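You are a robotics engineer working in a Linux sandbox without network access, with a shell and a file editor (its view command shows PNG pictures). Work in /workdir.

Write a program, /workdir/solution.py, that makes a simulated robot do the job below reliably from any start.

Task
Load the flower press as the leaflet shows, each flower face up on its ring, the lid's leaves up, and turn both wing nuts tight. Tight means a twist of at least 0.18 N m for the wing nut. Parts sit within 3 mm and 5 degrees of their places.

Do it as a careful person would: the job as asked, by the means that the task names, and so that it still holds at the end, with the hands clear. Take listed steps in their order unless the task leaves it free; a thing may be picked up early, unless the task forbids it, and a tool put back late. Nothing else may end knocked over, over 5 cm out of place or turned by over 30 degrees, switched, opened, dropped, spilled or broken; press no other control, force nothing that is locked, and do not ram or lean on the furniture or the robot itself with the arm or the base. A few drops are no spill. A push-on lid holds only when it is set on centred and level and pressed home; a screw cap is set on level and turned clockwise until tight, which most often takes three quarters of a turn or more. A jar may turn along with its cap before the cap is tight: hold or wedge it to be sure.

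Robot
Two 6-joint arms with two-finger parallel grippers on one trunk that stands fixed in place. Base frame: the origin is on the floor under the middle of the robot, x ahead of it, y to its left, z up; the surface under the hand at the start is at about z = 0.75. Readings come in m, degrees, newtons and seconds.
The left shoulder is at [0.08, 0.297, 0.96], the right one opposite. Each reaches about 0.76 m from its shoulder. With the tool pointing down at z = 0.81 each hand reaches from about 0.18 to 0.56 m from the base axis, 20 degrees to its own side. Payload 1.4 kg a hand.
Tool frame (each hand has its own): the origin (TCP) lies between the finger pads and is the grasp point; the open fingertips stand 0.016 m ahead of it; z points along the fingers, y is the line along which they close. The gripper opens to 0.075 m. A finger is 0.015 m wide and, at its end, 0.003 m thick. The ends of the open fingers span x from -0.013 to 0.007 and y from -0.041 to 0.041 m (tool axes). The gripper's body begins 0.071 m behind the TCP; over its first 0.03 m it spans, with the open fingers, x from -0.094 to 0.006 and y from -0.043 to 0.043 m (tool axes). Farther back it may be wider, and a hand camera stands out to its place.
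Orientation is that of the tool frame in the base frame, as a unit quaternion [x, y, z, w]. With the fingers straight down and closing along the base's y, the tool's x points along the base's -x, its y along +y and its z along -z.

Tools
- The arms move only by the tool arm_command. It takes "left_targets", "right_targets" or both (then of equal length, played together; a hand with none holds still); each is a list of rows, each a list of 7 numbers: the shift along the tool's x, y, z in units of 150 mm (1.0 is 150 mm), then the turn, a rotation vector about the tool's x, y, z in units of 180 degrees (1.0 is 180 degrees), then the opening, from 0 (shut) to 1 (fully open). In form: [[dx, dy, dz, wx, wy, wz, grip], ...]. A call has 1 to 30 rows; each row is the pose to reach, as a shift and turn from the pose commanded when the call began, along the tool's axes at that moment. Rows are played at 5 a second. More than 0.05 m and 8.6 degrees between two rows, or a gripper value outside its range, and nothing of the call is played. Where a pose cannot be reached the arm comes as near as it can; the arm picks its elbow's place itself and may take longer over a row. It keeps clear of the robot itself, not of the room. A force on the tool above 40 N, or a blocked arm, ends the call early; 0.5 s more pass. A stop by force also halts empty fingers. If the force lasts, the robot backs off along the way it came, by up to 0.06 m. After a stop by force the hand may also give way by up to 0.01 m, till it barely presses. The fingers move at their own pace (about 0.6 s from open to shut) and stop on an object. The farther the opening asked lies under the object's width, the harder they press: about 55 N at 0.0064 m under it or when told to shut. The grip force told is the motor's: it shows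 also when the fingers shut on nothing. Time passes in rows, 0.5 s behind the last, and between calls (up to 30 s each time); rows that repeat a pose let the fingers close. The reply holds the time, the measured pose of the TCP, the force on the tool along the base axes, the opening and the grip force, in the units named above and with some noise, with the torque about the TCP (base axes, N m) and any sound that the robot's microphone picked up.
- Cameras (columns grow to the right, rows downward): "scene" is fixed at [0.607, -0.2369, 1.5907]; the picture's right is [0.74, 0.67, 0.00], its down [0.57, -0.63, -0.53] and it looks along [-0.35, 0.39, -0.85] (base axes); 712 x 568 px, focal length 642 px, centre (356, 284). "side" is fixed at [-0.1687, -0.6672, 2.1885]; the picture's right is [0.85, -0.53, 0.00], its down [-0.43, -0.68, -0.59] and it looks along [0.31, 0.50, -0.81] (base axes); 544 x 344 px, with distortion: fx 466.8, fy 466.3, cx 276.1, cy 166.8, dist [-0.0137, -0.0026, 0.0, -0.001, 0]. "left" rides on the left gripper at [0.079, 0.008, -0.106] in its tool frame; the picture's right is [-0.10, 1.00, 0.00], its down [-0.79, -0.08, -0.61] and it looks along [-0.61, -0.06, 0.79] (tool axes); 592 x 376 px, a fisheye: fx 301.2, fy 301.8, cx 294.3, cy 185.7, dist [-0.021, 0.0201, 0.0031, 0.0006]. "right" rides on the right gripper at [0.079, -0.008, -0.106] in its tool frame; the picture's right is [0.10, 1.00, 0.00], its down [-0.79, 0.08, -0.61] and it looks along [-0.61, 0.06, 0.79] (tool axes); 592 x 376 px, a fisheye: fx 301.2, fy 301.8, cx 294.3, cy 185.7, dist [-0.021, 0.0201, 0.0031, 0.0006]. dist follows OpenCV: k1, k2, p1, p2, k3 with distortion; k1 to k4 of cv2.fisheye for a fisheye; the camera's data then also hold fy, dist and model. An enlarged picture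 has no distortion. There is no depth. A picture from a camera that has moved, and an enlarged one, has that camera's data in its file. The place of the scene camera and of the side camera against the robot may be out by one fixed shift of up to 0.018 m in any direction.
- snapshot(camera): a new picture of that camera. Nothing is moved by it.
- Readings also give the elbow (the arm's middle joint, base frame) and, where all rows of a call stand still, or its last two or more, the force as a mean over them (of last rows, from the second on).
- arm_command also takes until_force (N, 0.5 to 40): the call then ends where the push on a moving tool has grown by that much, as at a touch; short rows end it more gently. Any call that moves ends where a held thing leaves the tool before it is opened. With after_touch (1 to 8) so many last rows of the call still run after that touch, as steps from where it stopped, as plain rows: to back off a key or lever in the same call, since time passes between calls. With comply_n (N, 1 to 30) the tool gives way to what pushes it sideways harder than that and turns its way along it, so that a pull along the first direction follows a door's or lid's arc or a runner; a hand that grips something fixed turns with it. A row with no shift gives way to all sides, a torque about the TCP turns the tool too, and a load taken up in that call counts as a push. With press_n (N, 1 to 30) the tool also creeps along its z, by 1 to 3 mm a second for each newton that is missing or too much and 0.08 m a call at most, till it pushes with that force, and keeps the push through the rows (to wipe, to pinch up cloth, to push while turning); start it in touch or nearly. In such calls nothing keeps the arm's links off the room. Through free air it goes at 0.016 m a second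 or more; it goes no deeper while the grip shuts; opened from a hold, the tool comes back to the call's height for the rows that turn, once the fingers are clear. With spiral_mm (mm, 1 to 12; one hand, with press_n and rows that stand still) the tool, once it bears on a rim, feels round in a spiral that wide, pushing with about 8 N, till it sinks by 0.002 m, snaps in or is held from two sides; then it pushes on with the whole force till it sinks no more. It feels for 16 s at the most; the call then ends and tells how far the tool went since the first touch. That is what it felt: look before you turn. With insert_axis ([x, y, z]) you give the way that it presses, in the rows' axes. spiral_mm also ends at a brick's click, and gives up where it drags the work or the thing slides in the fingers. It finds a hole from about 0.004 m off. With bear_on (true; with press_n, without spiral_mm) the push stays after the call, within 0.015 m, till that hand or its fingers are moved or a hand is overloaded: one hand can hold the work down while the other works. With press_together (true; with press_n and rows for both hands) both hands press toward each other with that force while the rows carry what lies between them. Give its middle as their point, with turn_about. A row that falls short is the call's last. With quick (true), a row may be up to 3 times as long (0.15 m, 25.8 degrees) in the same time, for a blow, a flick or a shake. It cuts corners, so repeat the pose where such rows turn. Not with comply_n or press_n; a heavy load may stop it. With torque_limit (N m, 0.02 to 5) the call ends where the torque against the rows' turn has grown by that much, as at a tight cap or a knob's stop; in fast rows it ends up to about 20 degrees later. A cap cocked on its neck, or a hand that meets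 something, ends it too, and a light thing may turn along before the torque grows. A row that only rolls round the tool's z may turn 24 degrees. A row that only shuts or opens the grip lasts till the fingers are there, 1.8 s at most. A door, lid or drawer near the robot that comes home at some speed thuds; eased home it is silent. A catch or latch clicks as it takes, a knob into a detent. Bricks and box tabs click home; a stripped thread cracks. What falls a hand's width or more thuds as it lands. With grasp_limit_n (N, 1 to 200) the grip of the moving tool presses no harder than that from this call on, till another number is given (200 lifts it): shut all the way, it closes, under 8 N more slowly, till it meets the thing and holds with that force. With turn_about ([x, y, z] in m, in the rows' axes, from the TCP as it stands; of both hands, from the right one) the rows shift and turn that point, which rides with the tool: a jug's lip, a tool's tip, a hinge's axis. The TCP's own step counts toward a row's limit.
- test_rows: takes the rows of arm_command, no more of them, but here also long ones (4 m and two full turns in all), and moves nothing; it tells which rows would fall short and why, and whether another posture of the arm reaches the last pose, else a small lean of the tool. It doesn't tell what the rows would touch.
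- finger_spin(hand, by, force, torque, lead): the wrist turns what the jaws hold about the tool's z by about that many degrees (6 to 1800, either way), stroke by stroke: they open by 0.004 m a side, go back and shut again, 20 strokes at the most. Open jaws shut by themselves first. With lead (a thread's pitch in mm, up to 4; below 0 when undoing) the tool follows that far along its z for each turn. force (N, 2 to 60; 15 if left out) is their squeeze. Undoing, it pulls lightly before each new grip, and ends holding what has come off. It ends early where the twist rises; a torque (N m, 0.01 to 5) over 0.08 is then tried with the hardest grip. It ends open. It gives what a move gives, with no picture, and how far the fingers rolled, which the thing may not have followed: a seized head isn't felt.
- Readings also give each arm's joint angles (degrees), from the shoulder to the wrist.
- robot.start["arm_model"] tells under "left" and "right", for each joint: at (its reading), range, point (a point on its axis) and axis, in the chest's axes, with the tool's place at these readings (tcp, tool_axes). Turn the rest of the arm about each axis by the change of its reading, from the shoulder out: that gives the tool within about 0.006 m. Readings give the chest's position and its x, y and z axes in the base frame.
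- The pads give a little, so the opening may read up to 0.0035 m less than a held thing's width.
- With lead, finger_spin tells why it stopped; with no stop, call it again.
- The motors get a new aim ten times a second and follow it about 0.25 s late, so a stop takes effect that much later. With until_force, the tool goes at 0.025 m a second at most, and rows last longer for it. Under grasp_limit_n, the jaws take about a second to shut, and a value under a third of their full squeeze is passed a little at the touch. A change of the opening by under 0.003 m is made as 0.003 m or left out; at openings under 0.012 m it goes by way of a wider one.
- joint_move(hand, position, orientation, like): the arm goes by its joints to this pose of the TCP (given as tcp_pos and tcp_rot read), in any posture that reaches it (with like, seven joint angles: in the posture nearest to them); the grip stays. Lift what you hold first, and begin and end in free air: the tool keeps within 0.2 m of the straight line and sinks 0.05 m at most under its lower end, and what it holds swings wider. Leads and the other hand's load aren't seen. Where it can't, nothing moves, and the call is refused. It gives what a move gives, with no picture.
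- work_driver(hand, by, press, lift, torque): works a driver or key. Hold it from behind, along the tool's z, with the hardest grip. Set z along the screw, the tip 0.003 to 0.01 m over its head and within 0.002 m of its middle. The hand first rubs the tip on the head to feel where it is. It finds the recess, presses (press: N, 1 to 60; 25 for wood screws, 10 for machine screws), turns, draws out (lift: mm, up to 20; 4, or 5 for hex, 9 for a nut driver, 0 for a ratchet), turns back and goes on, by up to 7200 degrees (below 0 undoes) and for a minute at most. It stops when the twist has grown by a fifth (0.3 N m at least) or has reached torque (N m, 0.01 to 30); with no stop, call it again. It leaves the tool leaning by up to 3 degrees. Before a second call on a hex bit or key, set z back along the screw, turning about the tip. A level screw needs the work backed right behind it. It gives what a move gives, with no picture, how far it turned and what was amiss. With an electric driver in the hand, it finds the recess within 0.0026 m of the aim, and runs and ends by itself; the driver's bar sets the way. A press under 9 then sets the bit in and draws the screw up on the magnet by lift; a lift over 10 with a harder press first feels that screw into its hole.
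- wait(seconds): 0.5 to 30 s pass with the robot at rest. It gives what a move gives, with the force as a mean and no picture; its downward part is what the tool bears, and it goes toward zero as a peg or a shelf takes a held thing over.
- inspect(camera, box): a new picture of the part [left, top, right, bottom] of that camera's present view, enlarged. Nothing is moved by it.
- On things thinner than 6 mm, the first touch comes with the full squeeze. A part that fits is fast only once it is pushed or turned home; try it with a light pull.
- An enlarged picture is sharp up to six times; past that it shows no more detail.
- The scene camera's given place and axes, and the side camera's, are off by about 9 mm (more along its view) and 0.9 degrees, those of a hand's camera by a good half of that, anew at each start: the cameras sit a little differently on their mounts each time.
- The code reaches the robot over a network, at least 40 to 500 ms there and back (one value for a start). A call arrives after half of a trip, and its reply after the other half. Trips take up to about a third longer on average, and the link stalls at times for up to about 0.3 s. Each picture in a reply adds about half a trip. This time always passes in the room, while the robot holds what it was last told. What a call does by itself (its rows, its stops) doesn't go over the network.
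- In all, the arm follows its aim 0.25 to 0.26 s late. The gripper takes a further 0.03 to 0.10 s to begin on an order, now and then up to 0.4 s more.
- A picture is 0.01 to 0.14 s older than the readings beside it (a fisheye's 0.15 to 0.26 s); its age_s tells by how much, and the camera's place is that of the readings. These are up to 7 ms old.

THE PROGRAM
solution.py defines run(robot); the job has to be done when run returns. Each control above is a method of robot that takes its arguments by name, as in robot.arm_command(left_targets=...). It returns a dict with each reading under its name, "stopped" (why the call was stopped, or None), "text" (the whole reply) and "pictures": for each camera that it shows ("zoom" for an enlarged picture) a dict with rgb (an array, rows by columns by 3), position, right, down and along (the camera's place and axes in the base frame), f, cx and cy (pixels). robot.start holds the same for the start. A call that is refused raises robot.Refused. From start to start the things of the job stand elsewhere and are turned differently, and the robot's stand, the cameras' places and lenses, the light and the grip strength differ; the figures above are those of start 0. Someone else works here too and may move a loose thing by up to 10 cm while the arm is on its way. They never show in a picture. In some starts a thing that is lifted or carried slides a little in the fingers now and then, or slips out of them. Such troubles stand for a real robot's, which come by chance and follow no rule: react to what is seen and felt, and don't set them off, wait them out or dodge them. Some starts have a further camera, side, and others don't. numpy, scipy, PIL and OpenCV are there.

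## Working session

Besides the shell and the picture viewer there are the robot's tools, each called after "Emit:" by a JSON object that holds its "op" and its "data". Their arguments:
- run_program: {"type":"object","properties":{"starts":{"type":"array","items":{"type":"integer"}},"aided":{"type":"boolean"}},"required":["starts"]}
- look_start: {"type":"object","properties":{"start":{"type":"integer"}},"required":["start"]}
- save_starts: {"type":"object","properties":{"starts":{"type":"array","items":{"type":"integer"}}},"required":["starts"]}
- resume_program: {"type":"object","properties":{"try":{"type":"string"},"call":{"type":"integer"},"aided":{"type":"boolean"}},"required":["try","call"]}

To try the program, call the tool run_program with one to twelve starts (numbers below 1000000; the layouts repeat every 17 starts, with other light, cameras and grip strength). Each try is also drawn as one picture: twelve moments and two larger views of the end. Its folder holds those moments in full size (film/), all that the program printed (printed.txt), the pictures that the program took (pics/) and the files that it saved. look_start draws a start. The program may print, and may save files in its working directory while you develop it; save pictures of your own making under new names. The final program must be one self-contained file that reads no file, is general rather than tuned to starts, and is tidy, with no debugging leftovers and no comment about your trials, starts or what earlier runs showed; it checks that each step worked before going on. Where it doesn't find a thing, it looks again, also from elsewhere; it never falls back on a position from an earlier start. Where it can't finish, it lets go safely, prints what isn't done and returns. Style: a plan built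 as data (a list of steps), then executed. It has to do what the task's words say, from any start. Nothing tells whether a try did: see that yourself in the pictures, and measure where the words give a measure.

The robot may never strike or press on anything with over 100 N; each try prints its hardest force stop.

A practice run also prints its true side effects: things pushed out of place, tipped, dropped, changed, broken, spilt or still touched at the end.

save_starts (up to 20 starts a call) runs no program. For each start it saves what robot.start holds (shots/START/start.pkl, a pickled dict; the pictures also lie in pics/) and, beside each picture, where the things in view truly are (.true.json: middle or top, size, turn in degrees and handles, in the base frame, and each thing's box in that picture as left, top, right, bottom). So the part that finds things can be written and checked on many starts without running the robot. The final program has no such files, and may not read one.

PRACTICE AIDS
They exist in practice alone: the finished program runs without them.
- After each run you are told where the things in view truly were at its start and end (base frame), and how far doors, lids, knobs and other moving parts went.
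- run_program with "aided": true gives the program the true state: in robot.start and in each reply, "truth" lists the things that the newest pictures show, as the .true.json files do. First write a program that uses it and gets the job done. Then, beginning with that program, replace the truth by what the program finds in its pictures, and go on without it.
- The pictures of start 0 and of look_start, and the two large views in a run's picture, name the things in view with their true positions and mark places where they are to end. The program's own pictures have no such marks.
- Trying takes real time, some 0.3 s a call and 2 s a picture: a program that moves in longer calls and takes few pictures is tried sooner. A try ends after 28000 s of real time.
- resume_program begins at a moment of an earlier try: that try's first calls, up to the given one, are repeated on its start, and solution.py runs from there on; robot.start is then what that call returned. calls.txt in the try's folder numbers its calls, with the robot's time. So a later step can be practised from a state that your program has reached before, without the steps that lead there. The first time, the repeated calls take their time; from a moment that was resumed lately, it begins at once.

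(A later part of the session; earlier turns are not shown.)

```bash
cd /workdir && cat src/f_room.py src/g_sight.py
```

```text
# ---------------------------------------------------------------------- seeing and moving about

SIGHT = vec(-0.2, 0, 0.98)
REACHES = (12, 8, 5, 3, 2)
NEARBY = MM * np.array([[0, 0], [3, 3], [-3, 3], [3, -3], [-3, -3]])
NUT_REACHES, NUT_SCORE = (16, 12, 8, 6, 4, 3), 0.45
HOVER = 0.028
EASE = np.array([20, 20, 30, 12, 20, 12])


class Room:
    """The arms and the things, and how to look at them and move between them."""

    def __init__(self, robot):
        self.robot, self.belief = robot, Belief()
        belief = self.belief
        self.left, self.right = self.arms = [Arm(robot, belief, s) for s in ("left", "right")]
        self.board = Board(belief, "board", (0.34, 0.70, 0.009))
        self.board.put(shift(0.41, 0.05, BOARD_TOP), [0.08, 0.1, 1e-4, 0.02, 0.02, 5])
        self.base = Base(belief, "base", (0.19, 0.0553, 0.012), (0, 0.74, 0.77))
        self.white = Thing(belief, "white pad", (0.186, 0.0538, 0.005), (0.55, 0.36, 0.33),
                           np.vstack([HOLES, RINGS]))
        self.green = Thing(belief, "green pad", (0.186, 0.0538, 0.005), (0.23, 0, 0.47), HOLES)
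        self.lid = Thing(belief, "lid", (0.19, 0.0553, 0.012), (0.29, 0.66, 0.72),
                         np.vstack([HOLES, LEAVES]))
        self.plates = [self.lid, self.green, self.white, self.base]
        self.flowers = [Flower(belief, colour) for colour in HUES]
        self.nuts = [Nut(belief, "first wing nut"), Nut(belief, "second wing nut")]
        self.things = [self.board, *self.plates, *self.flowers, *self.nuts]
        self.leads, self.blanks = [], []

    def other(self, arm):
        return self.right if arm is self.left else self.left

    def obstacles(self, arm, without=()):
        """Boxes that this arm has to keep out of: their poses and their half sizes."""
        x, y = self.board.pose[:2, 3]
        leaflet = pose(ry(25), (x + 0.195, y - 0.03, TABLE)) @ shift(0.05, 0, 0.15)
        boxes = [(shift(x, y, TABLE - 0.103), vec(2, 2, 0.2)), (leaflet, vec(0.1, 0.52, 0.3)),
                 (shift(x + 0.2, y + 0.62, TABLE), vec(0.4, 0.4, 0.34)),
                 (shift(z=0.7), vec(0.25, 1.0, 0.52) + 2 * arm.shyness)]
        for thing in self.things:
            if thing.known and thing not in without and thing is not arm.held:
                boxes += [(thing.pose @ pose(p=middle), size) for middle, size in thing.blocks()]
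        other = self.other(arm)
        if other not in without:
            boxes += [(other.pose @ pose(p=middle), size) for middle, size in other.blocks()]
        return np.array([T for T, _ in boxes]), np.array([size for _, size in boxes]) / 2

    def clearance(self, arm, poses, opening=None, without=(), load=True):
        """The room that is left round the hand at each pose. Its far parts are given more."""
        points = hand_points(arm.opening if opening is None else opening)
        spare = 0.06 * norm(points * [1, 0, 1] - UP * FINGERTIP)
        if load and arm.held:
            points = np.vstack([points, apply(arm.hold, arm.held.points())])
            spare = np.pad(spare, (0, len(points) - len(spare)))
        room = np.full(poses.shape[:-2], np.inf)
        for box, half in zip(*self.obstacles(arm, without)):
            local = abs(apply(inv(box) @ poses, points)) - half
            outside = np.maximum(np.maximum(local[..., 0], local[..., 1]), local[..., 2])
            room = np.minimum(room, (outside - spare).min(-1))
        return room

    def choose(self, arm, stages, cost, margin=0.0, tries=240, **conditions):
        """The cheapest candidate whose pose at every stage is in reach and clear: index and cost."""
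        stages = np.stack(np.broadcast_arrays(*stages), 1)
        q = arm.joints(stages)
        slack = np.minimum(q - JOINT_RANGE[0], JOINT_RANGE[1] - q)
        cost = cost + (np.maximum(0, 1 - slack / EASE) ** 2).sum(-1).max(-1)
        order = [i for i in np.argsort(cost) if slack[i].min() > 1.5][:tries]
        for start in range(0, len(order), 12):
            batch = np.array(order[start:start + 12])
            clear = batch[self.clearance(arm, stages[batch], **conditions).min(1) > margin]
            if len(clear):
                return clear[0], cost[clear[0]]
        return None, np.inf

    @staticmethod
    def leg(arm, A, B):
        """From A to B in a straight line if the arm can, else by its joints."""
        q = np.linspace(arm.joints(A), arm.joints(B), 4 + int(norm(gap(A, B)[:3]) / 0.015
                                                              + norm(gap(A, B)[3:]) / 8))
        errors = arm.belief.x[arm.slot]
        path = arm.foot(errors) @ forward(q + errors[:6] + droop(q)) @ twist(errors[11:])
        straight = pose(path[:, :3, :3], np.linspace(A[:3, 3], B[:3, 3], len(q)))
        smooth = abs(np.diff(arm.joints(straight), axis=0)).max() < 25
        return straight if smooth and arm.slack(straight[1:-1]).min() > 0 else path

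    @staticmethod
    def raised(arm, T, height):
        """T at this height or more, drawn in toward the shoulder where that needs it."""
        inward = unit((arm.shoulder[:3, 3] - T[:3, 3]) * [1, 1, 0])
        lifted = pose(T[:3, :3], T[:3, 3] + UP * max(0, height - T[2, 3])
                      + inward * np.arange(0, 0.1, 0.01)[:, None])
        return lifted[np.argmax(np.minimum(arm.slack(lifted), 2))]

    def travel(self, arm, T):
        """Goes to T by the lowest way that is clear."""
        start = arm.pose
        needed = min(0.008, self.clearance(arm, np.array([start, T])).min() - 0.001)
        routes = [[start, T]]
        for lift in (0, 0.015, 0.03, 0.05, 0.08, 0.12):
            height = max(start[2, 3], T[2, 3]) + lift
            routes.append([start, self.raised(arm, start, height), self.raised(arm, T, height), T])
        routes.append([*routes[-2][:2], hand((0.28, 0.25 * arm.sign, 0.95)), *routes[-2][2:]])
        for route in routes:
            path = np.concatenate([self.leg(arm, *ends) for ends in zip(route, route[1:])])
            if self.clearance(arm, path).min() > needed:
                return arm.sweep(path)
        raise Setback(f"the {arm.side} arm has no clear way")

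    def park(self, arm):
        aside = hand((0.24, 0.40 * arm.sign, 0.98))
        if norm(gap(arm.pose, aside)[:3]) > 0.05:
            self.travel(arm, aside)

    def nearer(self, point):
        return self.left if point[1] > 0 else self.right

    def view(self, arm, point, distance, heading=None, along=-UP):
        """Takes the camera to look at a point from about this far, the hand toward this heading."""
        self.park(self.other(arm))
        headings, tilts, rolls, scales = grid(range(-150, 151, 15), (-25, -12, 0, 12, 25),
                                              (-20, -10, 0, 10, 20), (0.9, 1, 1.15))
        poses = hand(np.zeros(3), headings, tilts, rolls)
        rays = apply(poses, SIGHT)
        poses[:, :3, 3] = point - (scales * distance)[:, None] * rays - apply(poses, arm.mount[:3, 3])
        cost = 10 * (1 - rays @ along) + 2 * abs(scales - 1)
        if heading is None:
            cost += (wrap(headings - yaw_of(arm.pose @ pose(DOWN))) / 150) ** 2
        else:
            cost += (wrap(headings - heading) / 40) ** 2
        best, _ = self.choose(arm, [poses], cost, margin=0.012)
        if best is None:
            raise Setback(f"the {arm.side} hand finds no place to look from")
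        self.travel(arm, poses[best])

    def relative(self, arm, thing, x):
        """The thing's pose in the camera, for values x of the arm's and the thing's slots."""
        return inv(arm.true_pose(x[..., :-6]) @ arm.mount) @ nudged(thing.origin, x[..., -6:])

    def doubt(self, arm, thing):
        """The covariance of the thing's pose against this arm's camera, in the thing's frame."""
        slot = np.r_[arm.slot, thing.slot]
        believed = self.relative(arm, thing, self.belief.x[slot])
        return self.belief.covariance(
            slot, lambda x: untwist(inv(believed) @ self.relative(arm, thing, x)))

    def fit(self, arm, picture, thing, guess=None, offsets=NEARBY):
        """Fits a thing where it is believed to be, or from a guess of its pose in the camera."""
        guess = inv(arm.camera) @ thing.pose if guess is None else guess
        spread = 2 * self.doubt(arm, thing) + spread_of(*[1 * MM] * 3, 0.3, 0.3, 1)
        return max((Fit(picture, thing.edges, guess @ shift(*offset), spread, REACHES)
                    for offset in offsets), key=lambda fit: fit.match + fit.marked)

    def absorb(self, arm, thing, fit, gate=40):
        noise = np.linalg.inv(fit.information / 1.5 ** 2 + spread_of(*[1] * 3, *[1e-3] * 3))
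        noise += spread_of(*[0.2 * MM] * 3, *[0.1] * 3)
        return self.belief.update(
            np.r_[arm.slot, thing.slot],
            lambda x: untwist(inv(fit.pose) @ self.relative(arm, thing, x)), noise, gate)

    def board_guess(self, arm, picture):
        """Lays the board's outline round its blue, however far off the arm may still be."""
        blue = picture.board_mask()
        if not blue.any():
            return None
        outline = np.zeros(blue.shape, np.uint8)
        cv2.polylines(outline, [cv2.convexHull(cv2.findNonZero(np.uint8(blue)))], True, 1, 3)
        usable = ndimage.binary_erosion(picture.hidden == 0, iterations=6)
        pixels = np.argwhere((outline > 0) & blue & usable)[:, ::-1]
        if len(pixels) < 200:
            return None
        rays = picture.ray(pixels[::len(pixels) // 150])
        slot = np.r_[arm.slot, self.board.slot]
        mean = self.belief.x[slot]
        root = np.linalg.cholesky(self.belief.P[np.ix_(slot, slot)] + 1e-12 * np.eye(len(slot)))

        def misses(u, scale):
            camera = inv(self.relative(arm, self.board, mean + root @ u))
            outside = (abs(on_level(camera, rays, 0)[:, :2]) - self.board.size[:2] / 2).max(1)
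            return np.r_[np.sign(outside) * np.sqrt(np.log1p((outside / scale) ** 2)), u]

        u = np.zeros(len(slot))
        for scale in (0.03, 0.01, 0.004):
            u = least_squares(misses, u, max_nfev=20, args=[scale]).x
        return self.relative(arm, self.board, mean + root @ u)

    def oriented(self, arm):
        """Whether this arm knows where the board is."""
        return np.diag(self.doubt(arm, self.board))[:3].max() < 0.006 ** 2

    def see_board(self, arm, picture):
        guess = None if self.oriented(arm) else self.board_guess(arm, picture)
        if guess is not None or self.oriented(arm):
            fit = self.fit(arm, picture, self.board, guess)
            if fit.match > 0.5 and fit.seen > 0.15:
                self.absorb(arm, self.board, fit)

    def level(self, height):
        return self.board.pose @ shift(z=height - BOARD_TOP)

    def floor_under(self, points, without=None):
        """The height of what a loose thing at each point would lie on."""
        local = apply(inv(self.board.pose), points)[..., :2]
        floor = np.full(local.shape[:-1], TABLE)
        for top, size in ((0 * UP, self.board.size), Board.STAND, Board.REST):
            floor[(abs(local - top[:2]) < size[:2] / 2).all(-1)] = BOARD_TOP + top[2]
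        for plate in self.plates:
            if plate.known and plate is not without:
                over = (abs(apply(inv(plate.pose), points)) < plate.size / 2)[..., :2].all(-1)
                floor = np.where(over, np.maximum(floor, plate.pose[2, 3] + plate.rise), floor)
        return floor

    def plate_guesses(self, arm, picture, plate):
        """Level poses at which a patch of the plate's colour has the plate's size and shape."""
        cell, level = 3 * MM, self.level(BOARD_TOP + 0.018 + plate.rise)
        places, colours, covered = picture.flattened(inv(arm.camera) @ level, 0.25, 0.45, cell)
        like = np.exp(-0.5 * norm((colours - plate.colour) / [0.35, 0.11, 0.11]) ** 2) * covered
        offsets = cell * vec(*np.mgrid[-36:37, -36:37], 0)
        found = []
        for yaw in range(-90, 90, 5):
            outside = (abs(offsets @ rz(yaw)) - plate.size / 2)[..., :2].max(-1)
            inside, border = outside < -cell, (outside > cell) & (outside < 4 * cell)
            score = cv2.filter2D(like, -1, inside / inside.sum() - border / border.sum(),
                                 borderType=cv2.BORDER_CONSTANT)
            peaks = (score > 0.2) & (score == ndimage.maximum_filter(score, 15))
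            found += [(value, place, yaw) for value, place in zip(score[peaks], places[peaks])]
        guesses = []
        for _, place, yaw in sorted(found, key=lambda item: -item[0]):
            T = level @ pose(rz(yaw), place)
            if all(norm(gap(T, other)[:3]) > 0.03 for other in guesses):
                T[2, 3] = self.floor_under(T[:3, 3]) + plate.height
                if plate.last_seen is not None and T[:3, 0] @ plate.last_seen[:3, 0] < 0:
                    T = T @ pose(rz(180))
                guesses.append(T)
        return guesses[:3]

    def see_plate(self, arm, picture, plate):
        """Confirms a plate where it is believed to be, and learns from it."""
        fit = self.fit(arm, picture, plate)
        return fit.good and self.absorb(arm, plate, fit)

    def spot_plate(self, arm, picture, plate):
        """Looks for a plate anywhere in the picture."""
        for guess in self.plate_guesses(arm, picture, plate):
            if all(norm(gap(guess, other.pose)[:2]) > 0.02
                   for other in self.plates if other.known and other is not plate):
                plate.put(guess, FLAT)
                fit = self.fit(arm, picture, plate, offsets=[*NEARBY, (-0.012, 0), (0.012, 0)])
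                if fit.good and self.absorb(arm, plate, fit):
                    return True
        plate.origin = None
        return False

    def spot_flower(self, arm, picture, flower):
        """Looks for a flower anywhere in the picture."""
        to_camera = inv(arm.camera)
        level = self.level(PEG_TOP)
        place = picture.rosette(to_camera @ level, flower.colour, 0.25, 0.45, 2 * MM)
        flower.origin = None
        if place is not None:
            point = apply(level, place)
            floor = self.floor_under(point)
            on_peg = floor == STAND_TOP and norm(place[:2] - Board.PEGS[:, :2]).min() < 0.012
            height = (PEG_TOP if on_peg else floor) + flower.height
            flower.put(pose(level[:3, :3] @ rz(90),
                            on_level(arm.camera, apply(to_camera, point), height)), FLAT)
            if not self.see_flower(arm, picture, flower):
                flower.origin = None
        return flower.known

    def see_flower(self, arm, picture, flower):
        """Confirms a flower within 0.012 m of where it is believed to be."""
        face = inv(arm.camera) @ flower.pose @ shift(z=-PETALS)
        place = picture.rosette(face, flower.colour, 0.034, 0.034, 0.4 * MM)
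        if place is None or norm(place) > 0.012:
            return False
        seen = unit(apply(face, place))

        def miss(x):
            return unit(apply(self.relative(arm, flower, x), -PETALS * UP))[..., :2] - seen[:2]

        flower.put(flower.pose, FLAT)
        return self.belief.update(np.r_[arm.slot, flower.slot], miss, spread_of(0.002, 0.002))

    def nut_leads(self, arm, picture):
        """Places in a wide picture where sharp edges run all ways and nothing known lies."""
        to_camera, level = inv(arm.camera), self.level(BOARD_TOP + 0.002)
        for thing in self.things:
            for middle, size in thing.blocks()[thing is self.board:] if thing.known else []:
                corners = middle + (size + 0.006) * grid(*[(-0.5, 0.5)] * 3).T
                picture.hide(apply(to_camera @ thing.pose, corners), rim=2)
        places, colours, covered = picture.flattened(to_camera @ level, 0.225, 0.42, MM)
        covered = ndimage.binary_erosion(covered & (places[..., 0] < 0.205), iterations=3)
        xx, xy, yy = slopes(colours)
        weight = covered * np.clip(np.sqrt(xx + yy) / 0.05 - 0.4, 0, 1) / (xx + yy + 1e-9)
        xx, xy, yy = (cv2.GaussianBlur(np.float32(weight * part), (0, 0), 9) for part in (xx, xy, yy))
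        score = xx + yy - np.hypot(xx - yy, 2 * xy)
        peaks = (score > 0.3) & (score == ndimage.maximum_filter(score, 41))
        return list(zip(score[peaks], apply(level, places[peaks])))

    def match_nut(self, picture, nut, groups, reach):
        """The best fit from groups of guesses in the camera, and its score."""
        fits = []
        for guesses, count in groups:
            scores, poses = picture.search(nut.edges, guesses, 0.6 * MM, reach)
            fits += [Fit(picture, nut.edges, guess, spread_of(*[0.003] * 3, *[8] * 3), NUT_REACHES, 0)
                     for guess in poses[np.argsort(-scores)[:count]]]
        scores = [picture.search(nut.edges, fit.pose[None], 0.3 * MM, 0.4 * MM)[0][0]
                  if fit.seen > 0.4 else 0 for fit in fits]
        return fits[np.argmax(scores)], max(scores)

    def spot_nut(self, arm, nut, point):
        """Takes a close picture, and looks for a nut in any attitude near the point."""
        picture, floor = arm.picture(point, 0.04), self.floor_under(point)
        yaws, tilts, rolls = grid(range(0, 360, 10), (90, 120, 140, 160), range(-30, 31, 15))
        attitudes = ((rz(np.arange(0, 360, 6)) @ rx(Nut.LYING), 2), (rz(np.arange(0, 180, 8)), 1),
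                     (rz(yaws) @ ry(rolls) @ rx(tilts), 6))
        fit, score = self.match_nut(picture, nut, [(inv(arm.camera) @ nut.resting(R, point, floor), n)
                                                   for R, n in attitudes], 0.018)
        T = arm.camera @ fit.pose
        middle = apply(T, Nut.MIDDLE)
        if score < NUT_SCORE or any(norm(middle - other.middle) < 0.012
                                    for other in self.nuts if other.known):
            return False
        nut.put(T, ANY_WAY)
        for tilt in (0, Nut.LYING, -Nut.LYING):
            flat = nut.resting(rz(yaw_of(T)) @ rx(tilt), middle, self.floor_under(middle))
            if norm(gap(T, flat)[3:]) < 5 and abs(gap(T, flat)[2]) < 0.004:
                nut.put(flat, SEATED)
        self.absorb(arm, nut, fit, np.inf)
        return True

    def see_nut(self, arm, picture, nut):
        """Confirms a nut where it is believed to be, and learns from it."""
        guesses = inv(arm.camera) @ pose(rz(np.array([-6, 0, 6])) @ nut.pose[:3, :3], nut.pose[:3, 3])
        fit, score = self.match_nut(picture, nut, [(guesses, 2)], 0.005)
        return score > NUT_SCORE - 0.08 and self.absorb(arm, nut, fit, 80)

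    def follow_leads(self, nut, count):
        """Looks closely at the likeliest leads until the nut is found."""
        for _ in range(count):
            settled = self.blanks + [other.middle for other in self.nuts if other.known]
            self.leads = [(score, point) for score, point in self.leads
                          if all(norm((point - place)[:2]) > 0.02 for place in settled)]
            if nut.known or not self.leads:
                return
            point = max(self.leads, key=lambda lead: lead[0])[1]
            arm = self.nearer(point)
            self.blanks.append(point)
            with contextlib.suppress(Setback):
                self.view(arm, point, 0.19)
                self.spot_nut(arm, nut, point)

    def scan(self, arm):
        """Takes a wide picture, and learns from all that lies open in it."""
        picture = arm.picture()
        if arm.mount is arm.told_mount:
            arm.find_mount(picture)
        self.see_board(arm, picture)
        if self.oriented(arm):
            for plate in self.plates:
                if plate.known:
                    fit = self.fit(arm, picture, plate)
                    if not (fit.good and self.absorb(arm, plate, fit)) and fit.seen > 0.6:
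                        plate.lose()
                if not plate.known and not plate.loaded:
                    self.spot_plate(arm, picture, plate)
            for flower in self.flowers:
                if not flower.known and not flower.loaded:
                    self.spot_flower(arm, picture, flower)
            self.leads += self.nut_leads(arm, picture)

    def survey(self, arm):
        """Finds the board from its end on this arm's side, then looks along it."""
        for across, along, heading in ((0, 0.28, -75), (0, 0.36, -75), (0, 0.22, -40),
                                       (-0.05, 0.3, 0), (0, 0.42, -90)):
            self.view(arm, apply(self.board.pose, (across, along * arm.sign, 0)), 0.34,
                      heading * arm.sign)
            self.scan(arm)
            if self.oriented(arm):
                break
        else:
            raise Setback(f"the {arm.side} hand does not find the board")
        for along, heading in ((0.22, 15), (0.03, -70)):
            self.view(arm, apply(self.board.pose, (0, along * arm.sign, 0)), 0.3, heading * arm.sign)
            self.scan(arm)

    def locate(self, thing):
        """Searches for a thing whose place is not known, beginning where it was last seen."""
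        if thing.known:
            return
        places = apply(self.board.pose, grid((-0.11, 0.11), (-0.26, -0.09, 0.09, 0.26), [0]).T)
        if thing.last_seen is not None:
            last = vec(*apply(thing.last_seen, thing.blocks()[0][0])[:2], BOARD_TOP)
            places = np.vstack([last, places[np.argsort(norm(places - last))]])
            self.leads, self.blanks = [(1, last)], []
        for heading in (-50, 30):
            for place in places:
                if isinstance(thing, Nut):
                    self.follow_leads(thing, 3)
                if thing.known:
                    return
                arm = self.nearer(place)
                with contextlib.suppress(Setback):
                    self.view(arm, place, 0.25, heading * arm.sign)
                    self.scan(arm)
        if not thing.known:
            raise Setback(f"the {thing.name} is nowhere to be seen")
```

```bash
cd /workdir && cat src/h_hands.py src/i_steps.py src/j_nuts.py src/k_turn.py
```

```text
    def confirm(self, arm, *things):
        """Checks the things, and the hand's load, in one picture taken from where the hand is."""
        picture = arm.picture(things[0].middle, things[0].size[0] * 0.6 + 0.02)
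        if arm.held and not isinstance(arm.held, Nut):
            self.see_load(arm, picture)
        arm.hide_load(picture)
        for thing in things:
            see = {Flower: self.see_flower, Nut: self.see_nut}.get(type(thing), self.see_plate)
            if not see(arm, picture, thing):
                thing.lose()
                raise Setback(f"the {thing.name} is not where it was")

    def see_load(self, arm, picture=None, turned=12):
        """Finds how the load sits in the fingers."""
        thing, guess = arm.held, inv(arm.mount) @ arm.hold
        if picture is None:
            picture = arm.picture(apply(arm.pose, arm.hold[:3, 3]), thing.size[0] * 0.6 + 0.012)
        if isinstance(thing, Flower):
            place = picture.rosette(guess @ shift(z=-PETALS), thing.colour, 0.034, 0.034, 0.4 * MM)
            found = None if place is None else guess @ pose(p=place)
        elif isinstance(thing, Nut):
            turns = pose(rot(grid(*[np.arange(-turned, turned + 1, 12)] * 3).T), Nut.MIDDLE)
            fit, score = self.match_nut(picture, thing, [(guess @ turns @ pose(p=-Nut.MIDDLE), 4)],
                                        0.008)
            found = fit.pose if score > NUT_SCORE - 0.1 else None
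        else:
            fit = Fit(picture, thing.edges, guess, spread_of(0.004, 0.002, 0.003, 3, 4, 1),
                      (24, 18, *REACHES))
            found = fit.pose if fit.good else None
        if found is None:
            raise Setback(f"the {thing.name} does not sit well in the fingers")
        arm.hold = arm.mount @ found

    def take(self, arm, thing, target, force, width, touch=False):
        """Picks a thing up with the tool at the target, which follows where the thing is seen."""
        self.park(self.other(arm))
        arm.opening, before = min(FULL_OPENING, width + 0.014), thing.pose
        self.travel(arm, shift(z=HOVER) @ target)
        self.confirm(arm, thing)
        moved = gap(before, thing.pose) * [1, 1, 0, 0, 0, 1]
        target = nudged(pose(p=before[:3, 3]), moved) @ pose(p=-before[:3, 3]) @ target
        arm.settle(shift(z=0.008) @ target, 1.5 * MM, 3 * MM)
        if touch:
            arm.slide(shift(z=-0.003) @ target, 0.003)
        else:
            arm.settle(target, 2 * MM, MM)
        opening = arm.opening
        if gap(target, arm.pose)[2] < 0.004:
            arm.grip(0, force)
        if not thing.fits(arm.width):
            arm.grip(opening)
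            arm.slide(shift(z=HOVER) @ arm.pose)
            thing.lose()
            raise Setback(f"the fingers have missed the {thing.name}")
        arm.held, arm.hold, arm.held_width = thing, inv(arm.pose) @ thing.pose, arm.width
        arm.hold[1, 3] -= apply(arm.hold, thing.blocks()[0][0])[1]
        thing.lose()
        arm.slide(shift(z=0.015) @ arm.pose)

    def release(self, arm, spread=FLAT, gap_a_side=0.006):
        """Opens the fingers round the load, and lifts them clear of it."""
        thing, arm.held = arm.held, None
        thing.put(arm.pose @ arm.hold, spread)
        arm.grip(min(FULL_OPENING, arm.width + 2 * gap_a_side))
        arm.slide(shift(z=HOVER + 0.01) @ arm.pose)

    def space(self, thing, poses):
        """How far the thing at each pose would be from the other things and the board's edge."""
        points = apply(poses, thing.points())
        room = (self.board.size / 2 - abs(apply(inv(self.board.pose), points)))[..., :2].min(-1) + 0.02
        for other in self.things:
            for middle, size in other.blocks()[other is self.board:] if other.known else []:
                if other is not thing:
                    outside = abs(apply(inv(other.pose), points) - middle) - size / 2
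                    room = np.minimum(room, outside[..., :2].max(-1))
        return room.min(-1)

    def places(self, spacing):
        return apply(self.board.pose, grid(np.arange(-0.15, 0.151, spacing),
                                           np.arange(-0.22, 0.151, spacing), [0]).T)

    def set_down(self, arm):
        """Lays the load on a free part of the board, as near as may be."""
        thing, now = arm.held, arm.pose @ arm.hold
        places = self.places(0.015)
        lying = not isinstance(thing, Nut)
        poses = np.concatenate([
            pose(rz(yaw + yaw_of(now)) if lying else rz(yaw) @ now[:3, :3], places)
            for yaw in (0, -45, 45, 90, -90)])
        tools = poses @ inv(arm.hold)
        lowest = np.minimum(apply(poses[0], thing.points())[:, 2].min() - thing.FEET,
                            apply(tools[0], hand_points(arm.width))[:, 2].min())
        poses = shift(z=BOARD_TOP - lowest) @ poses
        tools, room = poses @ inv(arm.hold), self.space(thing, poses)
        cost = norm(gap(now, poses) * [5, 5, 0, 0, 0, 0.005]) + 100 * np.maximum(0, 0.035 - room)
        best, _ = self.choose(arm, [tools, shift(z=HOVER) @ tools], cost, opening=arm.width + 0.012)
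        if best is not None:
            self.travel(arm, shift(z=0.012) @ tools[best])
            arm.slide(tools[best], 0.004)
        self.release(arm)
        thing.lose()


def fingertips(width):
    return grid((-0.006, 0.006), (-width / 2, width / 2), [FINGERTIP]).T


def sunk(tools, width, height, touch):
    """The tool poses moved until both fingertips reach this height, or one if they touch there."""
    tips = apply(tools, fingertips(width))[..., 2]
    tips = np.minimum(tips[:, :2], tips[:, 2:])
    return shift(z=height - (tips.min(1) if touch else tips.max(1))) @ tools


# ------------------------------------------------------------------------------ loading the press

def plate_grips(room, plate):
    """Tool poses that take a plate across its width, their costs, and whether they touch down."""
    headings, tilts, rolls, offsets = grid((0, 180), range(-20, 41, 10), (-8, -4, 0, 4, 8),
                                           (-0.03, -0.015, 0, 0.015))
    tools = plate.pose @ hand(vec(offsets * np.cos(np.radians(headings)), 0, 0), headings, tilts, rolls)
    cost = (tilts / 30) ** 2 + abs(rolls) / 4 + ((offsets + 0.008) / 0.025) ** 2
    height = plate.pose[2, 3] - min(plate.size[2] + 0.5 * MM, 0.01)
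    floor = room.floor_under(plate.middle, plate)
    if floor < REST_TOP - MM and height < floor + MM:
        return sunk(tools, plate.size[1], floor, True), cost + abs(rolls), True
    return sunk(tools, plate.size[1], height, False), cost, False


def look_round(room):
    for arm in room.arms:
        room.survey(arm)
    for thing in room.things:
        room.locate(thing)


def site_cost(poses):
    return (((poses[..., 0, 3] - 0.34) / 0.05) ** 2 + (poses[..., 1, 3] / 0.04) ** 2
            + (wrap(yaw_of(poses) - 90, 180) / 15) ** 2)


def site_press(room):
    """Sets the press crosswise before the robot, where each hand reaches over one stud."""
    base = room.base
    room.locate(base)
    places = room.places(0.01) + UP * base.height
    sites = np.concatenate([pose(rz(yaw), places) for yaw in (-100, -90, -80)])
    sites = np.concatenate([[base.pose], sites[site_cost(sites) < 8]])
    cost = site_cost(sites) + (np.maximum(0, 0.04 - room.space(base, sites)) / 0.012) ** 2
    if cost[0] < cost.min() + 1.5:
        return
    tools, cost, site = *plate_grips(room, base)[:2], sites[cost.argmin()]
    options = []
    for arm, there in itertools.product(room.arms, (site, site @ pose(rz(180)))):
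        placed = there @ inv(base.pose) @ tools
        best, total = room.choose(arm, [tools, shift(z=HOVER) @ tools, placed, shift(z=HOVER) @ placed],
                                  cost, without=[base, *room.arms], opening=0.07)
        options.append((total, arm, best, there))
    _, arm, best, site = min(options, key=lambda option: option[0])
    if best is None:
        raise Setback("neither hand can take the base")
    room.take(arm, base, tools[best], FIRM, base.size[1])
    room.travel(arm, shift(z=0.015) @ site @ inv(arm.hold))
    room.see_load(arm)
    arm.settle(shift(z=0.003) @ site @ inv(arm.hold), 2 * MM)
    arm.slide(shift(z=-0.001) @ site @ inv(arm.hold), 0.003)
    room.release(arm)
    base.put(pose(rz(yaw_of(base.pose)), vec(*base.pose[:2, 3], site[2, 3])), FLAT)
    room.confirm(arm, base)


def find_front(room):
    """Turns the base's frame so that its lettered side, the leaflet's front, lies toward -y."""
    base, arm = room.base, room.right
    room.locate(base)
    near = -1 if base.pose[0, 1] > 0 else 1
    side = pose(rx(90), base.size * [0, near / 2, -0.5])
    room.view(arm, apply(base.pose, side[:3, 3]), 0.19, yaw_of(base.pose) + 90 * -near,
              unit(vec(0.7, 0, -0.7)))
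    picture = arm.picture(base.middle, 0.13)
    fit = room.fit(arm, picture, base)
    if fit.match < 0.5:
        base.lose()
        raise Setback("the base is not where it was")
    if picture.lettered(fit.pose @ side) == (near > 0):
        base.origin = base.origin @ pose(rz(180))


def thread_plate(room, plate):
    """Lowers a plate over both studs."""
    base = room.base
    room.locate(base)
    if plate.loaded:
        return
    room.locate(plate)
    covered = [flower for flower in room.flowers if flower.loaded and base.cover is room.white]
    seat = base.rise + max([flower.height for flower in covered], default=0)
    tools, cost, touch = plate_grips(room, plate)

    def over(height, flip):
        return base.pose @ pose(rz(flip), UP * (height + plate.size[2]))

    options = []
    for arm, flip in itertools.product(room.arms, (0, 180)):
        placed = over(seat, flip) @ inv(plate.pose) @ tools
        best, total = room.choose(
            arm, [tools, shift(z=HOVER) @ tools, placed, shift(z=0.045) @ placed], cost,
            without=[base, plate, room.board, *room.flowers, *room.arms], opening=0.068)
        options.append((total, arm, best, flip))
    _, arm, best, flip = min(options, key=lambda option: option[0])
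    if best is None:
        raise Setback(f"neither hand can take the {plate.name}")
    room.take(arm, plate, tools[best], MODERATE, plate.size[1], touch)
    room.see_load(arm)
    for _ in range(4):
        beside = shift(np.array([-0.07, 0.07])) @ over(STUD_HEIGHT + 0.012, flip) @ inv(arm.hold)
        ease = np.minimum(arm.slack(beside) / 10, room.clearance(arm, beside) / 0.008)
        room.travel(arm, beside[np.argmax(np.minimum(ease, 1))])
        room.confirm(arm, base)
        arm.settle(over(STUD_HEIGHT + 0.01, flip) @ inv(arm.hold), 3 * MM, 4 * MM)
        arm.settle(over(STUD_HEIGHT + 0.003, flip) @ inv(arm.hold), 0.7 * MM)
        arm.slide(over(max(seat + MM, STUD_HEIGHT - 0.009), flip) @ inv(arm.hold), 0.003)
        base.loosen(PUSHED)
        room.see_load(arm)
        holes = apply(inv(base.pose) @ arm.pose @ arm.hold, vec([-STUD, STUD], 0, -plate.size[2]))
        if holes[:, 2].max() < STUD_HEIGHT - 0.004:
            break
        arm.slide(shift(z=0.022) @ arm.pose)
    else:
        raise Setback(f"the {plate.name} does not go over the studs")
    arm.slide(shift(z=seat + MM - holes[:, 2].mean()) @ arm.pose, 0.006)
    room.release(arm)
    base.add_plate(plate, seat)
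    for flower in covered:
        flower.origin = None
    room.confirm(arm, base)


def lay_flower(room, flower, ring):
    """Lays a flower in the middle of its ring on the white pad."""
    base = room.base
    room.locate(base)
    room.locate(flower)
    attitude = flower.pose[:3, :3]

    def seat(height=0.0):
        return pose(attitude, apply(base.pose, (ring, 0, base.rise + flower.height + height)))

    for _ in range(4):
        if norm(gap(flower.pose, seat())[:2]) < 1.5 * MM:
            flower.loaded = True
            return
        underside = flower.pose[2, 3] - flower.height
        touch = underside - room.floor_under(flower.middle) < 0.004
        headings, tilts = grid(range(-180, 180, 15), range(-20, 41, 10))
        tools = sunk(hand(flower.middle, headings, tilts), flower.size[1],
                     underside - 0.5 * MM * (not touch), touch)
        placed = seat(0.002) @ inv(flower.pose) @ tools
        options = []
        for arm in room.arms:
            best, total = room.choose(
                arm, [tools, shift(z=HOVER) @ tools, placed, shift(z=HOVER) @ placed],
                (tilts / 30) ** 2, -0.002, without=[flower, *room.arms], opening=0.044)
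            options.append((total, arm, best))
        _, arm, best = min(options, key=lambda option: option[0])
        if best is None:
            raise Setback(f"neither hand can take the {flower.name}")
        room.take(arm, flower, tools[best], GENTLE, flower.size[1], touch)
        room.travel(arm, seat(HOVER) @ inv(arm.hold))
        room.confirm(arm, base)
        arm.settle(seat(0.0025) @ inv(arm.hold), 0.7 * MM, 1.3 * MM)
        room.release(arm, gap_a_side=0.004)
        flower.put(seat(), FLAT)
        base.filled.add(ring)
        room.confirm(arm, base, flower)
    raise Setback(f"the {flower.name} does not stay in the middle of its ring")


# ------------------------------------------------------------------------- standing the nuts up
# A pinch is the two points of a nut that the pads meet, and how far askew it may be taken.

BY_TIPS = MM * np.array([[-17, 0, 14], [17, 0, 14]]), 9.0
BY_FACES = MM * np.array([[0, 0, 0], [0, 0, 9.2]]), 28.0
BY_SIDES = MM * np.array([[0, -6.5, 4.6], [0, 6.5, 4.6]]), 18.0
TILTS, STANDING_LEAN = np.linspace(-33, 53, 18), 36


def pad_depth(points):
    """How far points in the tool frame lie within the outline of the pads."""
    x, z = points[..., 0], points[..., 2]
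    return np.minimum(np.minimum(5.6 * MM - x, FINGERTIP - z), 0.771 * x - 0.637 * z + 14.3 * MM)


def pinches(room, nut, pinch):
    """Tool poses that pinch a nut so: poses, the nut's width in each, costs, and floor contact."""
    contacts, tolerance = apply(nut.pose, pinch[0]), pinch[1]
    headings, tilts, rolls, offsets = grid(range(0, 360, 5), (-31, -25, -15, 0, 15, 30, 38, 45, 51),
                                           range(-15, 16, 5), MM * np.arange(-6, 7, 2))
    tools = hand(contacts.mean(0), headings, tilts, rolls)
    askew = np.degrees(np.arccos(abs(tools[:, :3, 1] @ unit(contacts[1] - contacts[0])) - 1e-9))
    near = askew < 1.5 * tolerance
    tools, askew, rolls = tools[near], askew[near], rolls[near]
    across = apply(inv(tools) @ nut.pose, nut.rims[:, :3])[..., 1]
    widths = np.ptp(across, axis=1)
    tools = (shift(z=-0.006) @ pose(p=offsets[near, None] * unit(tools[:, :3, 0] * [1, 1, 0]))
             @ tools @ shift(y=across.min(1) + widths / 2, z=-FINGERTIP))
    ends = np.array([apply(T, np.vstack([fingertips(width + 0.02), fingertips(width + 0.008),
                                         fingertips(norm(contacts[1] - contacts[0]))]))
                     for T, width in zip(tools, widths)]).reshape(-1, 12, 3)
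    lift = np.maximum(0, (room.floor_under(ends) - ends[..., 2]).max(1))
    tools = shift(z=lift) @ tools
    depth = pad_depth(apply(inv(tools), contacts)).min(1)
    cost = (askew / tolerance) ** 2 + (rolls / 12) ** 2 + np.maximum(0, 1 - depth / (4 * MM)) ** 2 * 6
    held = depth > 0.5 * MM
    return tools[held], widths[held], cost[held], lift[held] > 0


def off_rest(nuts, standing):
    """By how many degrees nuts at these poses are off standing, or off lying on their side."""
    rests = rx([0] if standing else [Nut.LYING, -Nut.LYING])[:, 2]
    return np.degrees(np.arccos(np.clip(nuts[..., 2, :3] @ rests.T, -1, 1))).min(-1)


def standing_lean(holds):
    """How near to upright the hand can bring nuts that it holds like this, just over the board."""
    return off_rest(hand(np.zeros(3), 0, TILTS)[:, None] @ holds, True).min(0)


def from_above(nuts):
    """The tool poses that hold upright nuts by their wing tips."""
    return nuts @ hand(UP * (0.007 + FINGERTIP), 90)


def pick_nut(room, nut, user):
    """Picks a nut up, if possible so that it can then be stood on its foot."""
    tools, widths, cost, touch = map(np.concatenate, zip(*[
        pinches(room, nut, pinch) for pinch in (BY_TIPS, BY_FACES, BY_SIDES)]))
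    lean = standing_lean(inv(tools) @ nut.pose)
    cost = cost + np.where(lean < STANDING_LEAN, lean / 30, 8)
    options = []
    for arm in room.arms:
        best, total = room.choose(arm, [tools, shift(z=HOVER) @ tools], cost + (arm is not user),
                                  -0.003, tries=1500, without=[nut, *room.arms], opening=0.048)
        options.append((total, arm, best))
    _, arm, best = min(options, key=lambda option: option[0])
    if best is None:
        raise Setback(f"neither hand can take the {nut.name}")
    room.take(arm, nut, tools[best], MODERATE, widths[best], touch[best])
    room.see_load(arm, turned=24)
    return arm


def put_nut(room, arm, user):
    """Stands the held nut where the user can take it, or else lays it down more handily."""
    nut, standing = arm.held, standing_lean(arm.hold[None])[0] < STANDING_LEAN + 4
    attitudes = hand(np.zeros(3), 0, *grid(TILTS, (-10, -5, 0, 5, 10)))
    off = off_rest(attitudes @ arm.hold, standing) + 20 * abs(attitudes[:, 2, 1])
    attitudes, off = attitudes[np.argsort(off)[:4]], np.sort(off)[:4]
    attitudes = attitudes @ pose(p=-apply(arm.hold, Nut.MIDDLE))
    points = np.vstack([apply(arm.hold, nut.rims[:, :3]), fingertips(arm.width)])
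    attitudes = shift(z=-apply(attitudes, points)[..., 2].min(1)) @ attitudes
    places = room.places(0.02)
    space = room.space(nut, pose(p=places))
    place, heading, attitude = np.int32(grid(np.flatnonzero(space > 0.025), range(0, 360, 15), range(4)))
    tools = pose(rz(heading), places[place]) @ attitudes[attitude]
    cost = (off[attitude] / 4 + 8 * np.maximum(0, 1 - space[place] / 0.06) ** 2
            + norm(gap(arm.pose, tools) * [2, 2, 0, 0.003, 0.003, 0.003]))
    nuts = tools @ arm.hold
    if standing:
        agains = [from_above(pose(rz(yaw_of(nuts) + flip), places[place])) for flip in (0, 180)]
    else:
        wings = np.degrees(np.arctan2(nuts[:, 1, 2], nuts[:, 0, 2]))
        agains = [hand(places[place] + 0.016 * UP, wings + flip, tilt) for flip, tilt in ((0, -31), (180, 50))]
    best, cheapest = None, np.inf
    for again in agains:
        crowding = np.maximum(0, 0.012 - room.clearance(user, shift(z=0.012) @ again[::4], 0.05, room.arms))
        index, total = room.choose(
            arm, [tools, shift(z=HOVER) @ tools],
            cost + 10 * np.maximum(0, 1 - user.slack(again) / 12) ** 2 + 1000 * crowding.repeat(4),
            -0.001, tries=1200, without=room.arms, opening=0.046)
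        if total < cheapest:
            best, cheapest = index, total
    if best is None:
        raise Setback(f"there is no place for the {nut.name}")
    room.travel(arm, shift(z=0.014) @ tools[best])
    arm.settle(shift(z=0.006) @ tools[best], 3 * MM, 1.5 * MM)
    arm.slide(shift(z=-0.5 * MM) @ tools[best], 0.003)
    room.release(arm)
    nut.lose()


def stand_nut(room, nut, user):
    """Brings a nut to stand on its foot, within reach of the arm that is to use it."""
    for _ in range(5):
        room.locate(nut)
        tools = from_above(nut.pose @ pose(rz([0, 180])))
        if lean_of(nut.pose) < 5:
            best, _ = room.choose(user, [tools, shift(z=HOVER) @ tools], np.zeros(2),
                                  without=[nut, *room.arms], opening=0.048)
            if best is not None:
                return tools[best]
        put_nut(room, pick_nut(room, nut, user), user)
    raise Setback(f"the {nut.name} does not come to stand")


# ------------------------------------------------------------------------- turning the nuts tight

PITCH = 1 * MM
NUT_OPENING = 0.05


def stud_of(room, arm):
    """Where along the base the stud on this arm's side stands."""
    return STUD * arm.sign * np.sign(room.base.pose[1, 0])


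def steady_press(room, arm):
    """Grips the press by this arm's end, leaning away from the other stud."""
    base, end = room.base, np.sign(stud_of(room, arm))
    tilts, rolls, places = grid(range(20, 51, 5), (-5, 0, 5), (0.07, 0.078, 0.086))
    tools = base.pose @ hand(vec(end * places, 0, 0), 90 + 90 * end, tilts, rolls)
    tools = sunk(tools @ shift(z=-FINGERTIP), base.size[1], base.pose[2, 3] - 0.006, False)
    backed = tools @ shift(z=-0.05)
    best, _ = room.choose(arm, [tools, backed], abs(tilts - 40) / 10 + abs(rolls) / 3 + abs(places - 0.078) / 0.01,
                          without=[base, *room.arms], opening=0.07)
    if best is None:
        raise Setback(f"the {arm.side} hand cannot hold the press")
    target = inv(base.pose) @ tools[best]
    arm.opening = FULL_OPENING
    room.travel(arm, backed[best])
    room.confirm(arm, base)
    arm.slide(base.pose @ target)
    arm.settle(base.pose @ target)
    arm.grip(0, MODERATE)
    base.loosen(PUSHED)
    if not base.fits(arm.width):
        raise Setback("the fingers have missed the press")


def let_go(arm):
    arm.grip(FULL_OPENING)
    arm.slide(arm.pose @ shift(z=-0.05))
```

```bash
cd /workdir && cat dev/hook.py dev/e9.py dev/e11.py dev/e13.py dev/sub.py; cat dev/u.py | head -80
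```

```text
"""development logging: keeps every picture with the state of the Room at that moment"""
import press,pickle,sys,io,os
from press import *
np.set_printoptions(suppress=True,linewidth=200,precision=2)
ITEMS=[]; ROOM=[None]; K=np.repeat([1000,1],3); TRACE=open('trace.txt','w')
def trace(*a): print(*a,file=TRACE,flush=True)
class Count:
    def __init__(s,r): s.r=r; s.n=0; s.start=r.start; s.Refused=r.Refused; s.clock=0; s.last=None; s.truth=r.start.get('truth')
    def __getattr__(s,k):
        f=getattr(s.r,k)
        def call(**kw):
            s.n+=1; r=f(**kw); s.clock=r.get('clock',s.clock); s.last=r
            if r.get('truth'): s.truth=r['truth']
            if r.get('stopped'): trace('   call',s.n,'STOP',r['stopped'])
            for l in r['text'].split('\n'):
                if 'sound' in l or 'hear' in l: trace('   call',s.n,l)
            return r
        return call
class P(pickle.Pickler):
    def persistent_id(s,o): return 'robot' if isinstance(o,Count) else None
def freeze(W):
    b=io.BytesIO(); P(b).dump(W); return b.getvalue()
def thaw(data,robot):
    u=pickle.Unpickler(io.BytesIO(data)); u.persistent_load=lambda i: robot; return u.load()
_pic=Arm.picture
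def picture(s,*a,**k):
    r0=s.reading; p=_pic(s,*a,**k); r=s.robot.last; W=ROOM[0]; p.index=len(ITEMS); tag=sys._getframe(1).f_code.co_name
    ITEMS.append(dict(side=s.side,pic=dict(r['pictures']['zoom']),tag=tag,state=freeze(W),truth=r.get('truth'),call=s.robot.n))
    trace('pic',p.index,'call',s.robot.n,'t',s.robot.clock,s.side,tag,sys._getframe(2).f_code.co_name,'creep',untwist(inv(r0)@s.reading)*K)
    return p
Arm.picture=picture
_fit=Fit.__init__
def fit(s,picture,model,guess,*a,**k):
    _fit(s,picture,model,guess,*a,**k)
    if not isinstance(getattr(model,'__self__',None),Nut): pass
    if 0: trace('   fit',getattr(getattr(model,'__self__',None),'name','?'),'match %.2f marked %.2f seen %.2f'%(s.match,s.marked,s.seen),untwist(inv(guess)@s.pose)*K)
Fit.__init__=fit
_up=Belief.update
def update(s,*a,**k):
    r=_up(s,*a,**k); trace('   surprise %.1f'%s.surprise,'' if r else 'REJECTED'); return r
Belief.update=update
_init=Room.__init__
def init(s,robot): ROOM[0]=s; _init(s,robot)
Room.__init__=init
_settle=Arm.settle; _slide=Arm.slide
def settle(s,T,*a,**k):
    s.log=[]; r=_settle(s,T,*a,**k)
    trace('   settle',a[:1],[np.round(gap(p,T)[:3]*1000,1).tolist() for p in s.log],gap(s.pose,T)[3:],'F',s.force); s.log=[]; return r
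def slide(s,*a,**k):
    r=_slide(s,*a,**k); s.__dict__.setdefault('log',[]).append(s.pose); return r
Arm.settle=settle; Arm.slide=slide
MARKS={}
def mark(name):
    W=ROOM[0]; MARKS[name]=(W.robot.n,freeze(W)); print('MARK',name,'call',W.robot.n,'t',W.robot.clock); trace('MARK',name,'call',W.robot.n)
def restore(run,name,robot):
    n,data=pickle.load(open(f'/workdir/runs/{run}/marks.pkl','rb'))[name]; robot.n=n; W=ROOM[0]=thaw(data,robot)
    for a in W.arms: a.__dict__.setdefault('shyness',0); a.__dict__.setdefault('stirred',False)
    W.base.__dict__.setdefault('filled',set()); return W
def save(robot=None):
    pickle.dump(dict(items=ITEMS),open('log.pkl','wb')); pickle.dump(MARKS,open('marks.pkl','wb'))
def fmt(T): return '%s yaw %.1f lean %.1f'%(np.round(T[:3,3]*1000,1),yaw_of(T),lean_of(T))
def tr(name): return [(x['centre'],x['yaw'],x.get('tilt')) for x in (ROOM[0].robot.truth or []) if name in x['name']]

_rfit=Room.fit; _mn=Room.match_nut
def rfit(s,arm,picture,thing,*a,**k):
    f=_rfit(s,arm,picture,thing,*a,**k); trace('   fit',thing.name,'match %.2f marked %.2f seen %.2f'%(f.match,f.marked,f.seen),untwist(inv(inv(arm.camera)@thing.pose)@f.pose)*K); return f
def mn(s,picture,nut,groups,reach):
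    f,sc=_mn(s,picture,nut,groups,reach); g=groups[0][0]; trace('   nut score %.2f match %.2f seen %.2f'%(sc,f.match,f.seen),untwist(inv(g[len(g)//2])@f.pose)*K if len(groups)==1 else ''); picture.nutfit=f.pose
    if hasattr(picture,'index'): ITEMS[picture.index]['nutfit']=f.pose
    return f,sc
Room.fit=rfit; Room.match_nut=mn
_sl=Room.see_load
def sl(s,arm,*a,**k):
    h=arm.hold; _sl(s,arm,*a,**k); trace('   load',arm.held.name,'w %.1f'%(arm.width*1000),untwist(inv(h)@arm.hold)*K)
Room.see_load=sl
def attempt(W,f,*a):
    for i in range(3):
        try: return f(W,*a)
        except Setback as e:
            print('SETBACK',e,'call',W.robot.n); trace('SETBACK',e)
            for arm in W.arms:
                if arm.held: W.set_down(arm)
    raise RuntimeError
from hook import *
def run(robot):
    robot=Count(robot); W=Room(robot)
    try:
        attempt(W,look_round); print([fmt(n.pose) for n in W.nuts]); mark('seen')
        attempt(W,site_press); attempt(W,find_front); mark('sited'); print(fmt(W.base.pose),tr('base'))
        attempt(W,thread_plate,W.white); mark('white')
        for f,x in zip(W.flowers,(-RING,0,RING)): attempt(W,lay_flower,f,x); print(fmt(inv(W.base.pose)@f.pose))
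        mark('flowers')
        attempt(W,thread_plate,W.green); attempt(W,thread_plate,W.lid); mark('lid')
    finally: save()
from hook import *
def st(W,a,msg):
    print(msg,'call',W.robot.n,'t %.0f'%W.robot.clock,'tool',(apply(inv(W.base.pose),a.pose[:3,3])*1000).round(1),'yaw %.0f'%yaw_of(a.pose),'F',a.force,'T',a.torque,'w %.1f'%(a.width*1000))
def run(robot):
    robot=Count(robot); W=restore('017_start5','lid',robot)
    try:
        nuts=sorted(W.nuts,key=lambda n:-n.pose[1,3]); a,h=W.left,W.right; nut=nuts[0]
        attempt(W,stand_nut,nuts[1],W.right); print(fmt(nuts[1].pose),tr('nut'))
        tool=attempt(W,stand_nut,nut,a); print(fmt(nut.pose),tr('nut')); mark('stood')
        W.take(a,nut,tool,MODERATE,.034); W.see_load(a)
        x=stud_of(W,a)
        seats=W.base.pose@pose(rz(np.arange(0,360,5)),(x,0,STUD_HEIGHT))
        stages=[seats@pose(rz(-t))@inv(a.hold) for t in (0,45,90,135,180)]
        best,_=W.choose(a,stages,np.zeros(len(seats)),without=[W.base,*W.arms]); seat=inv(W.base.pose)@seats[best]
        W.travel(a,shift(z=.025)@seats[best]@inv(a.hold))
        steady_press(W,h); st(W,h,'holder')
        W.confirm(a,W.base); W.see_load(a)
        a.settle(shift(z=.003)@W.base.pose@seat@inv(a.hold),.6*MM); st(W,a,'over'); mark('over')
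        for dz in (0,-.002,-.004,-.006):
            a.slide(shift(z=dz)@W.base.pose@seat@inv(a.hold),.003); st(W,a,'down %.0f'%(dz*1000)); print((apply(inv(W.base.pose)@a.pose@a.hold,[0,0,0])*1000).round(1))
        W.see_load(a); print(tr('nut'),tr('base'),tr('lid'))
        for t in range(0,180,45):
            r=a.follow(shift(z=-.006)@W.base.pose@seat@pose(rz(-t-np.arange(1,7)*7.5))@inv(a.hold)); st(W,a,'turn %d %s'%(t+45,r))
        W.see_load(a); print(tr('nut'),tr('base'),tr('lid')); mark('turned')
    finally: save()
from hook import *
from e11 import st
def run(robot):
    robot=Count(robot); W=restore('021_start5','s8',robot)
    try:
        a=W.left; nut=a.held; base=W.base
        at=lambda h,dz=0: pose(rz(np.asarray(h)),c+UP*dz)@hand(UP*(.007+FINGERTIP))
        for k in range(3):
            N=a.pose@a.hold; c=N[:3,3]; h=yaw_of(a.pose@pose(DOWN)); a.held=None; a.grip(NUT_OPENING)
            nut.put(pose(rz(yaw_of(N)),c),[.002,.002,.001,1,1,6])
            a.follow(at(h+np.r_[np.arange(15,181,15),180,180]),quick=True)
            W.confirm(a,nut); N=nut.pose; c=N[:3,3]; print(k,'nut',fmt(inv(base.pose)@N),tr('nut')[0],tr('lid'),tr('base'))
            h=h+180+wrap(yaw_of(N)+90-h,180); a.settle(at(h),1.5*MM,1.5*MM); a.grip(0,FIRM); a.held=nut; a.hold=inv(at(h))@nut.pose; a.held_width=a.width
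            mark('t%d'%k)
            for t in range(0,180,15):
                r=a.follow(at(h-t-np.arange(1,4)*5)); print('%d %.0f T %s F %s w %.1f hold %s'%(t+15,wrap(yaw_of(a.pose@pose(DOWN))-(h-t-15)),a.torque,a.force,a.width*1000,robot.last['right_contact_force']), r or '')
                if a.torque[2]>.45: break
            if a.torque[2]>.45: break
        print(robot.last['text'][-300:]); W.see_load(a); print(tr('nut'),tr('base'),tr('lid'))
    finally: save()
def sub(f,a,b):
    f='/workdir/src/'+f; s=open(f).read(); assert s.count(a)==1,(f,a,s.count(a)); open(f,'w').write(s.replace(a,b,1))
import glob,pickle,common
from press import *
from common import sheet
np.set_printoptions(suppress=True,linewidth=200,precision=2)
def load(run): return pickle.load(open(glob.glob(f'/workdir/runs/{run}*/log.pkl')[0],'rb'))
def draw(pic,X,model,im=None,s=1,col=(255,0,0)):
    if im is None: im=cv2.resize(pic.rgb,None,fx=s,fy=s,interpolation=cv2.INTER_CUBIC)
    E=model(inv(X)[:3,3]); Q=apply(X,E[:,:3]); uv=(pic.pixel(Q[Q[:,2]>.01])+.5)*s-.5
    for u in uv:
        if np.abs(u).max()<5000: cv2.circle(im,tuple(np.round(u*16).astype(int).tolist()),14,col,-1,cv2.LINE_AA,4)
    return im
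def fmt(T): return '%s yaw %.1f lean %.1f'%(np.round(T[:3,3]*1000,1),yaw_of(T),lean_of(T))
class Replay:
    class Refused(Exception): pass
    def __init__(s,log): s.start=log['start']
    def inspect(s,camera,box): return dict(pictures=dict(zoom=s.next))
def replay(run):
    log=load(run); r=Replay(log); W=Room(r)
    def pics():
        for it in log['items']:
            a=W.left if it['side']=='left' else W.right; r.next=it['pic']; a.width=it['width']; p=a.picture()
            if a.mount is a.told_mount: p.fm=a.find_mount(p)
            yield a,p
    return W,pics()
SURVEY=['009_start%d'%n for n in (1,2,7,8,11,12,13,15)]
def load(run): return pickle.load(open(f'/workdir/runs/{run}/log.pkl','rb'))
def true_things(n):
    """poses (top centre) in the board's frame"""
    T=common.truth(n%17); g=np.array(T['green blotting pad']['centre']); p=np.array(T['purple aster']['centre'])
    d=g-p; yaw=np.degrees(np.arctan2(d[1],d[0])-np.arctan2(.505,-.015)); B=pose(rz(yaw),[*(g-rz(yaw)@[.005,.235,0])[:2],.759]); out={}
    for k,z in (('press base',.775),('white blotting pad',.780),('green blotting pad',.780),('press lid',.787),('pink cosmos',.783),('yellow daisy',.783),('purple aster',.783)):
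        out[k]=inv(B)@pose(rz(T[k]['yaw']),[*T[k]['centre'][:2],z])
    for i,t in enumerate(T['wing nut']):
        R=rz(t['yaw'])@rx(t['tilt']); out['nut%d'%i]=inv(B)@pose(R,np.array(t['centre'])-R@[0,0,.0098])
    return out
import io
def at(L,i):
    """Room, arm, picture as they were at picture i of a log"""
    it=L['items'][i]; u=pickle.Unpickler(io.BytesIO(it['state'])); u.persistent_load=lambda i: None; W=u.load()
    a=W.left if it['side']=='left' else W.right; p=Picture(it['pic']); p.hide_fingers(a.mount,a.width); return W,a,p
def save(im,s=1): sheet([im],1,'/workdir/v/a.png',s)
```

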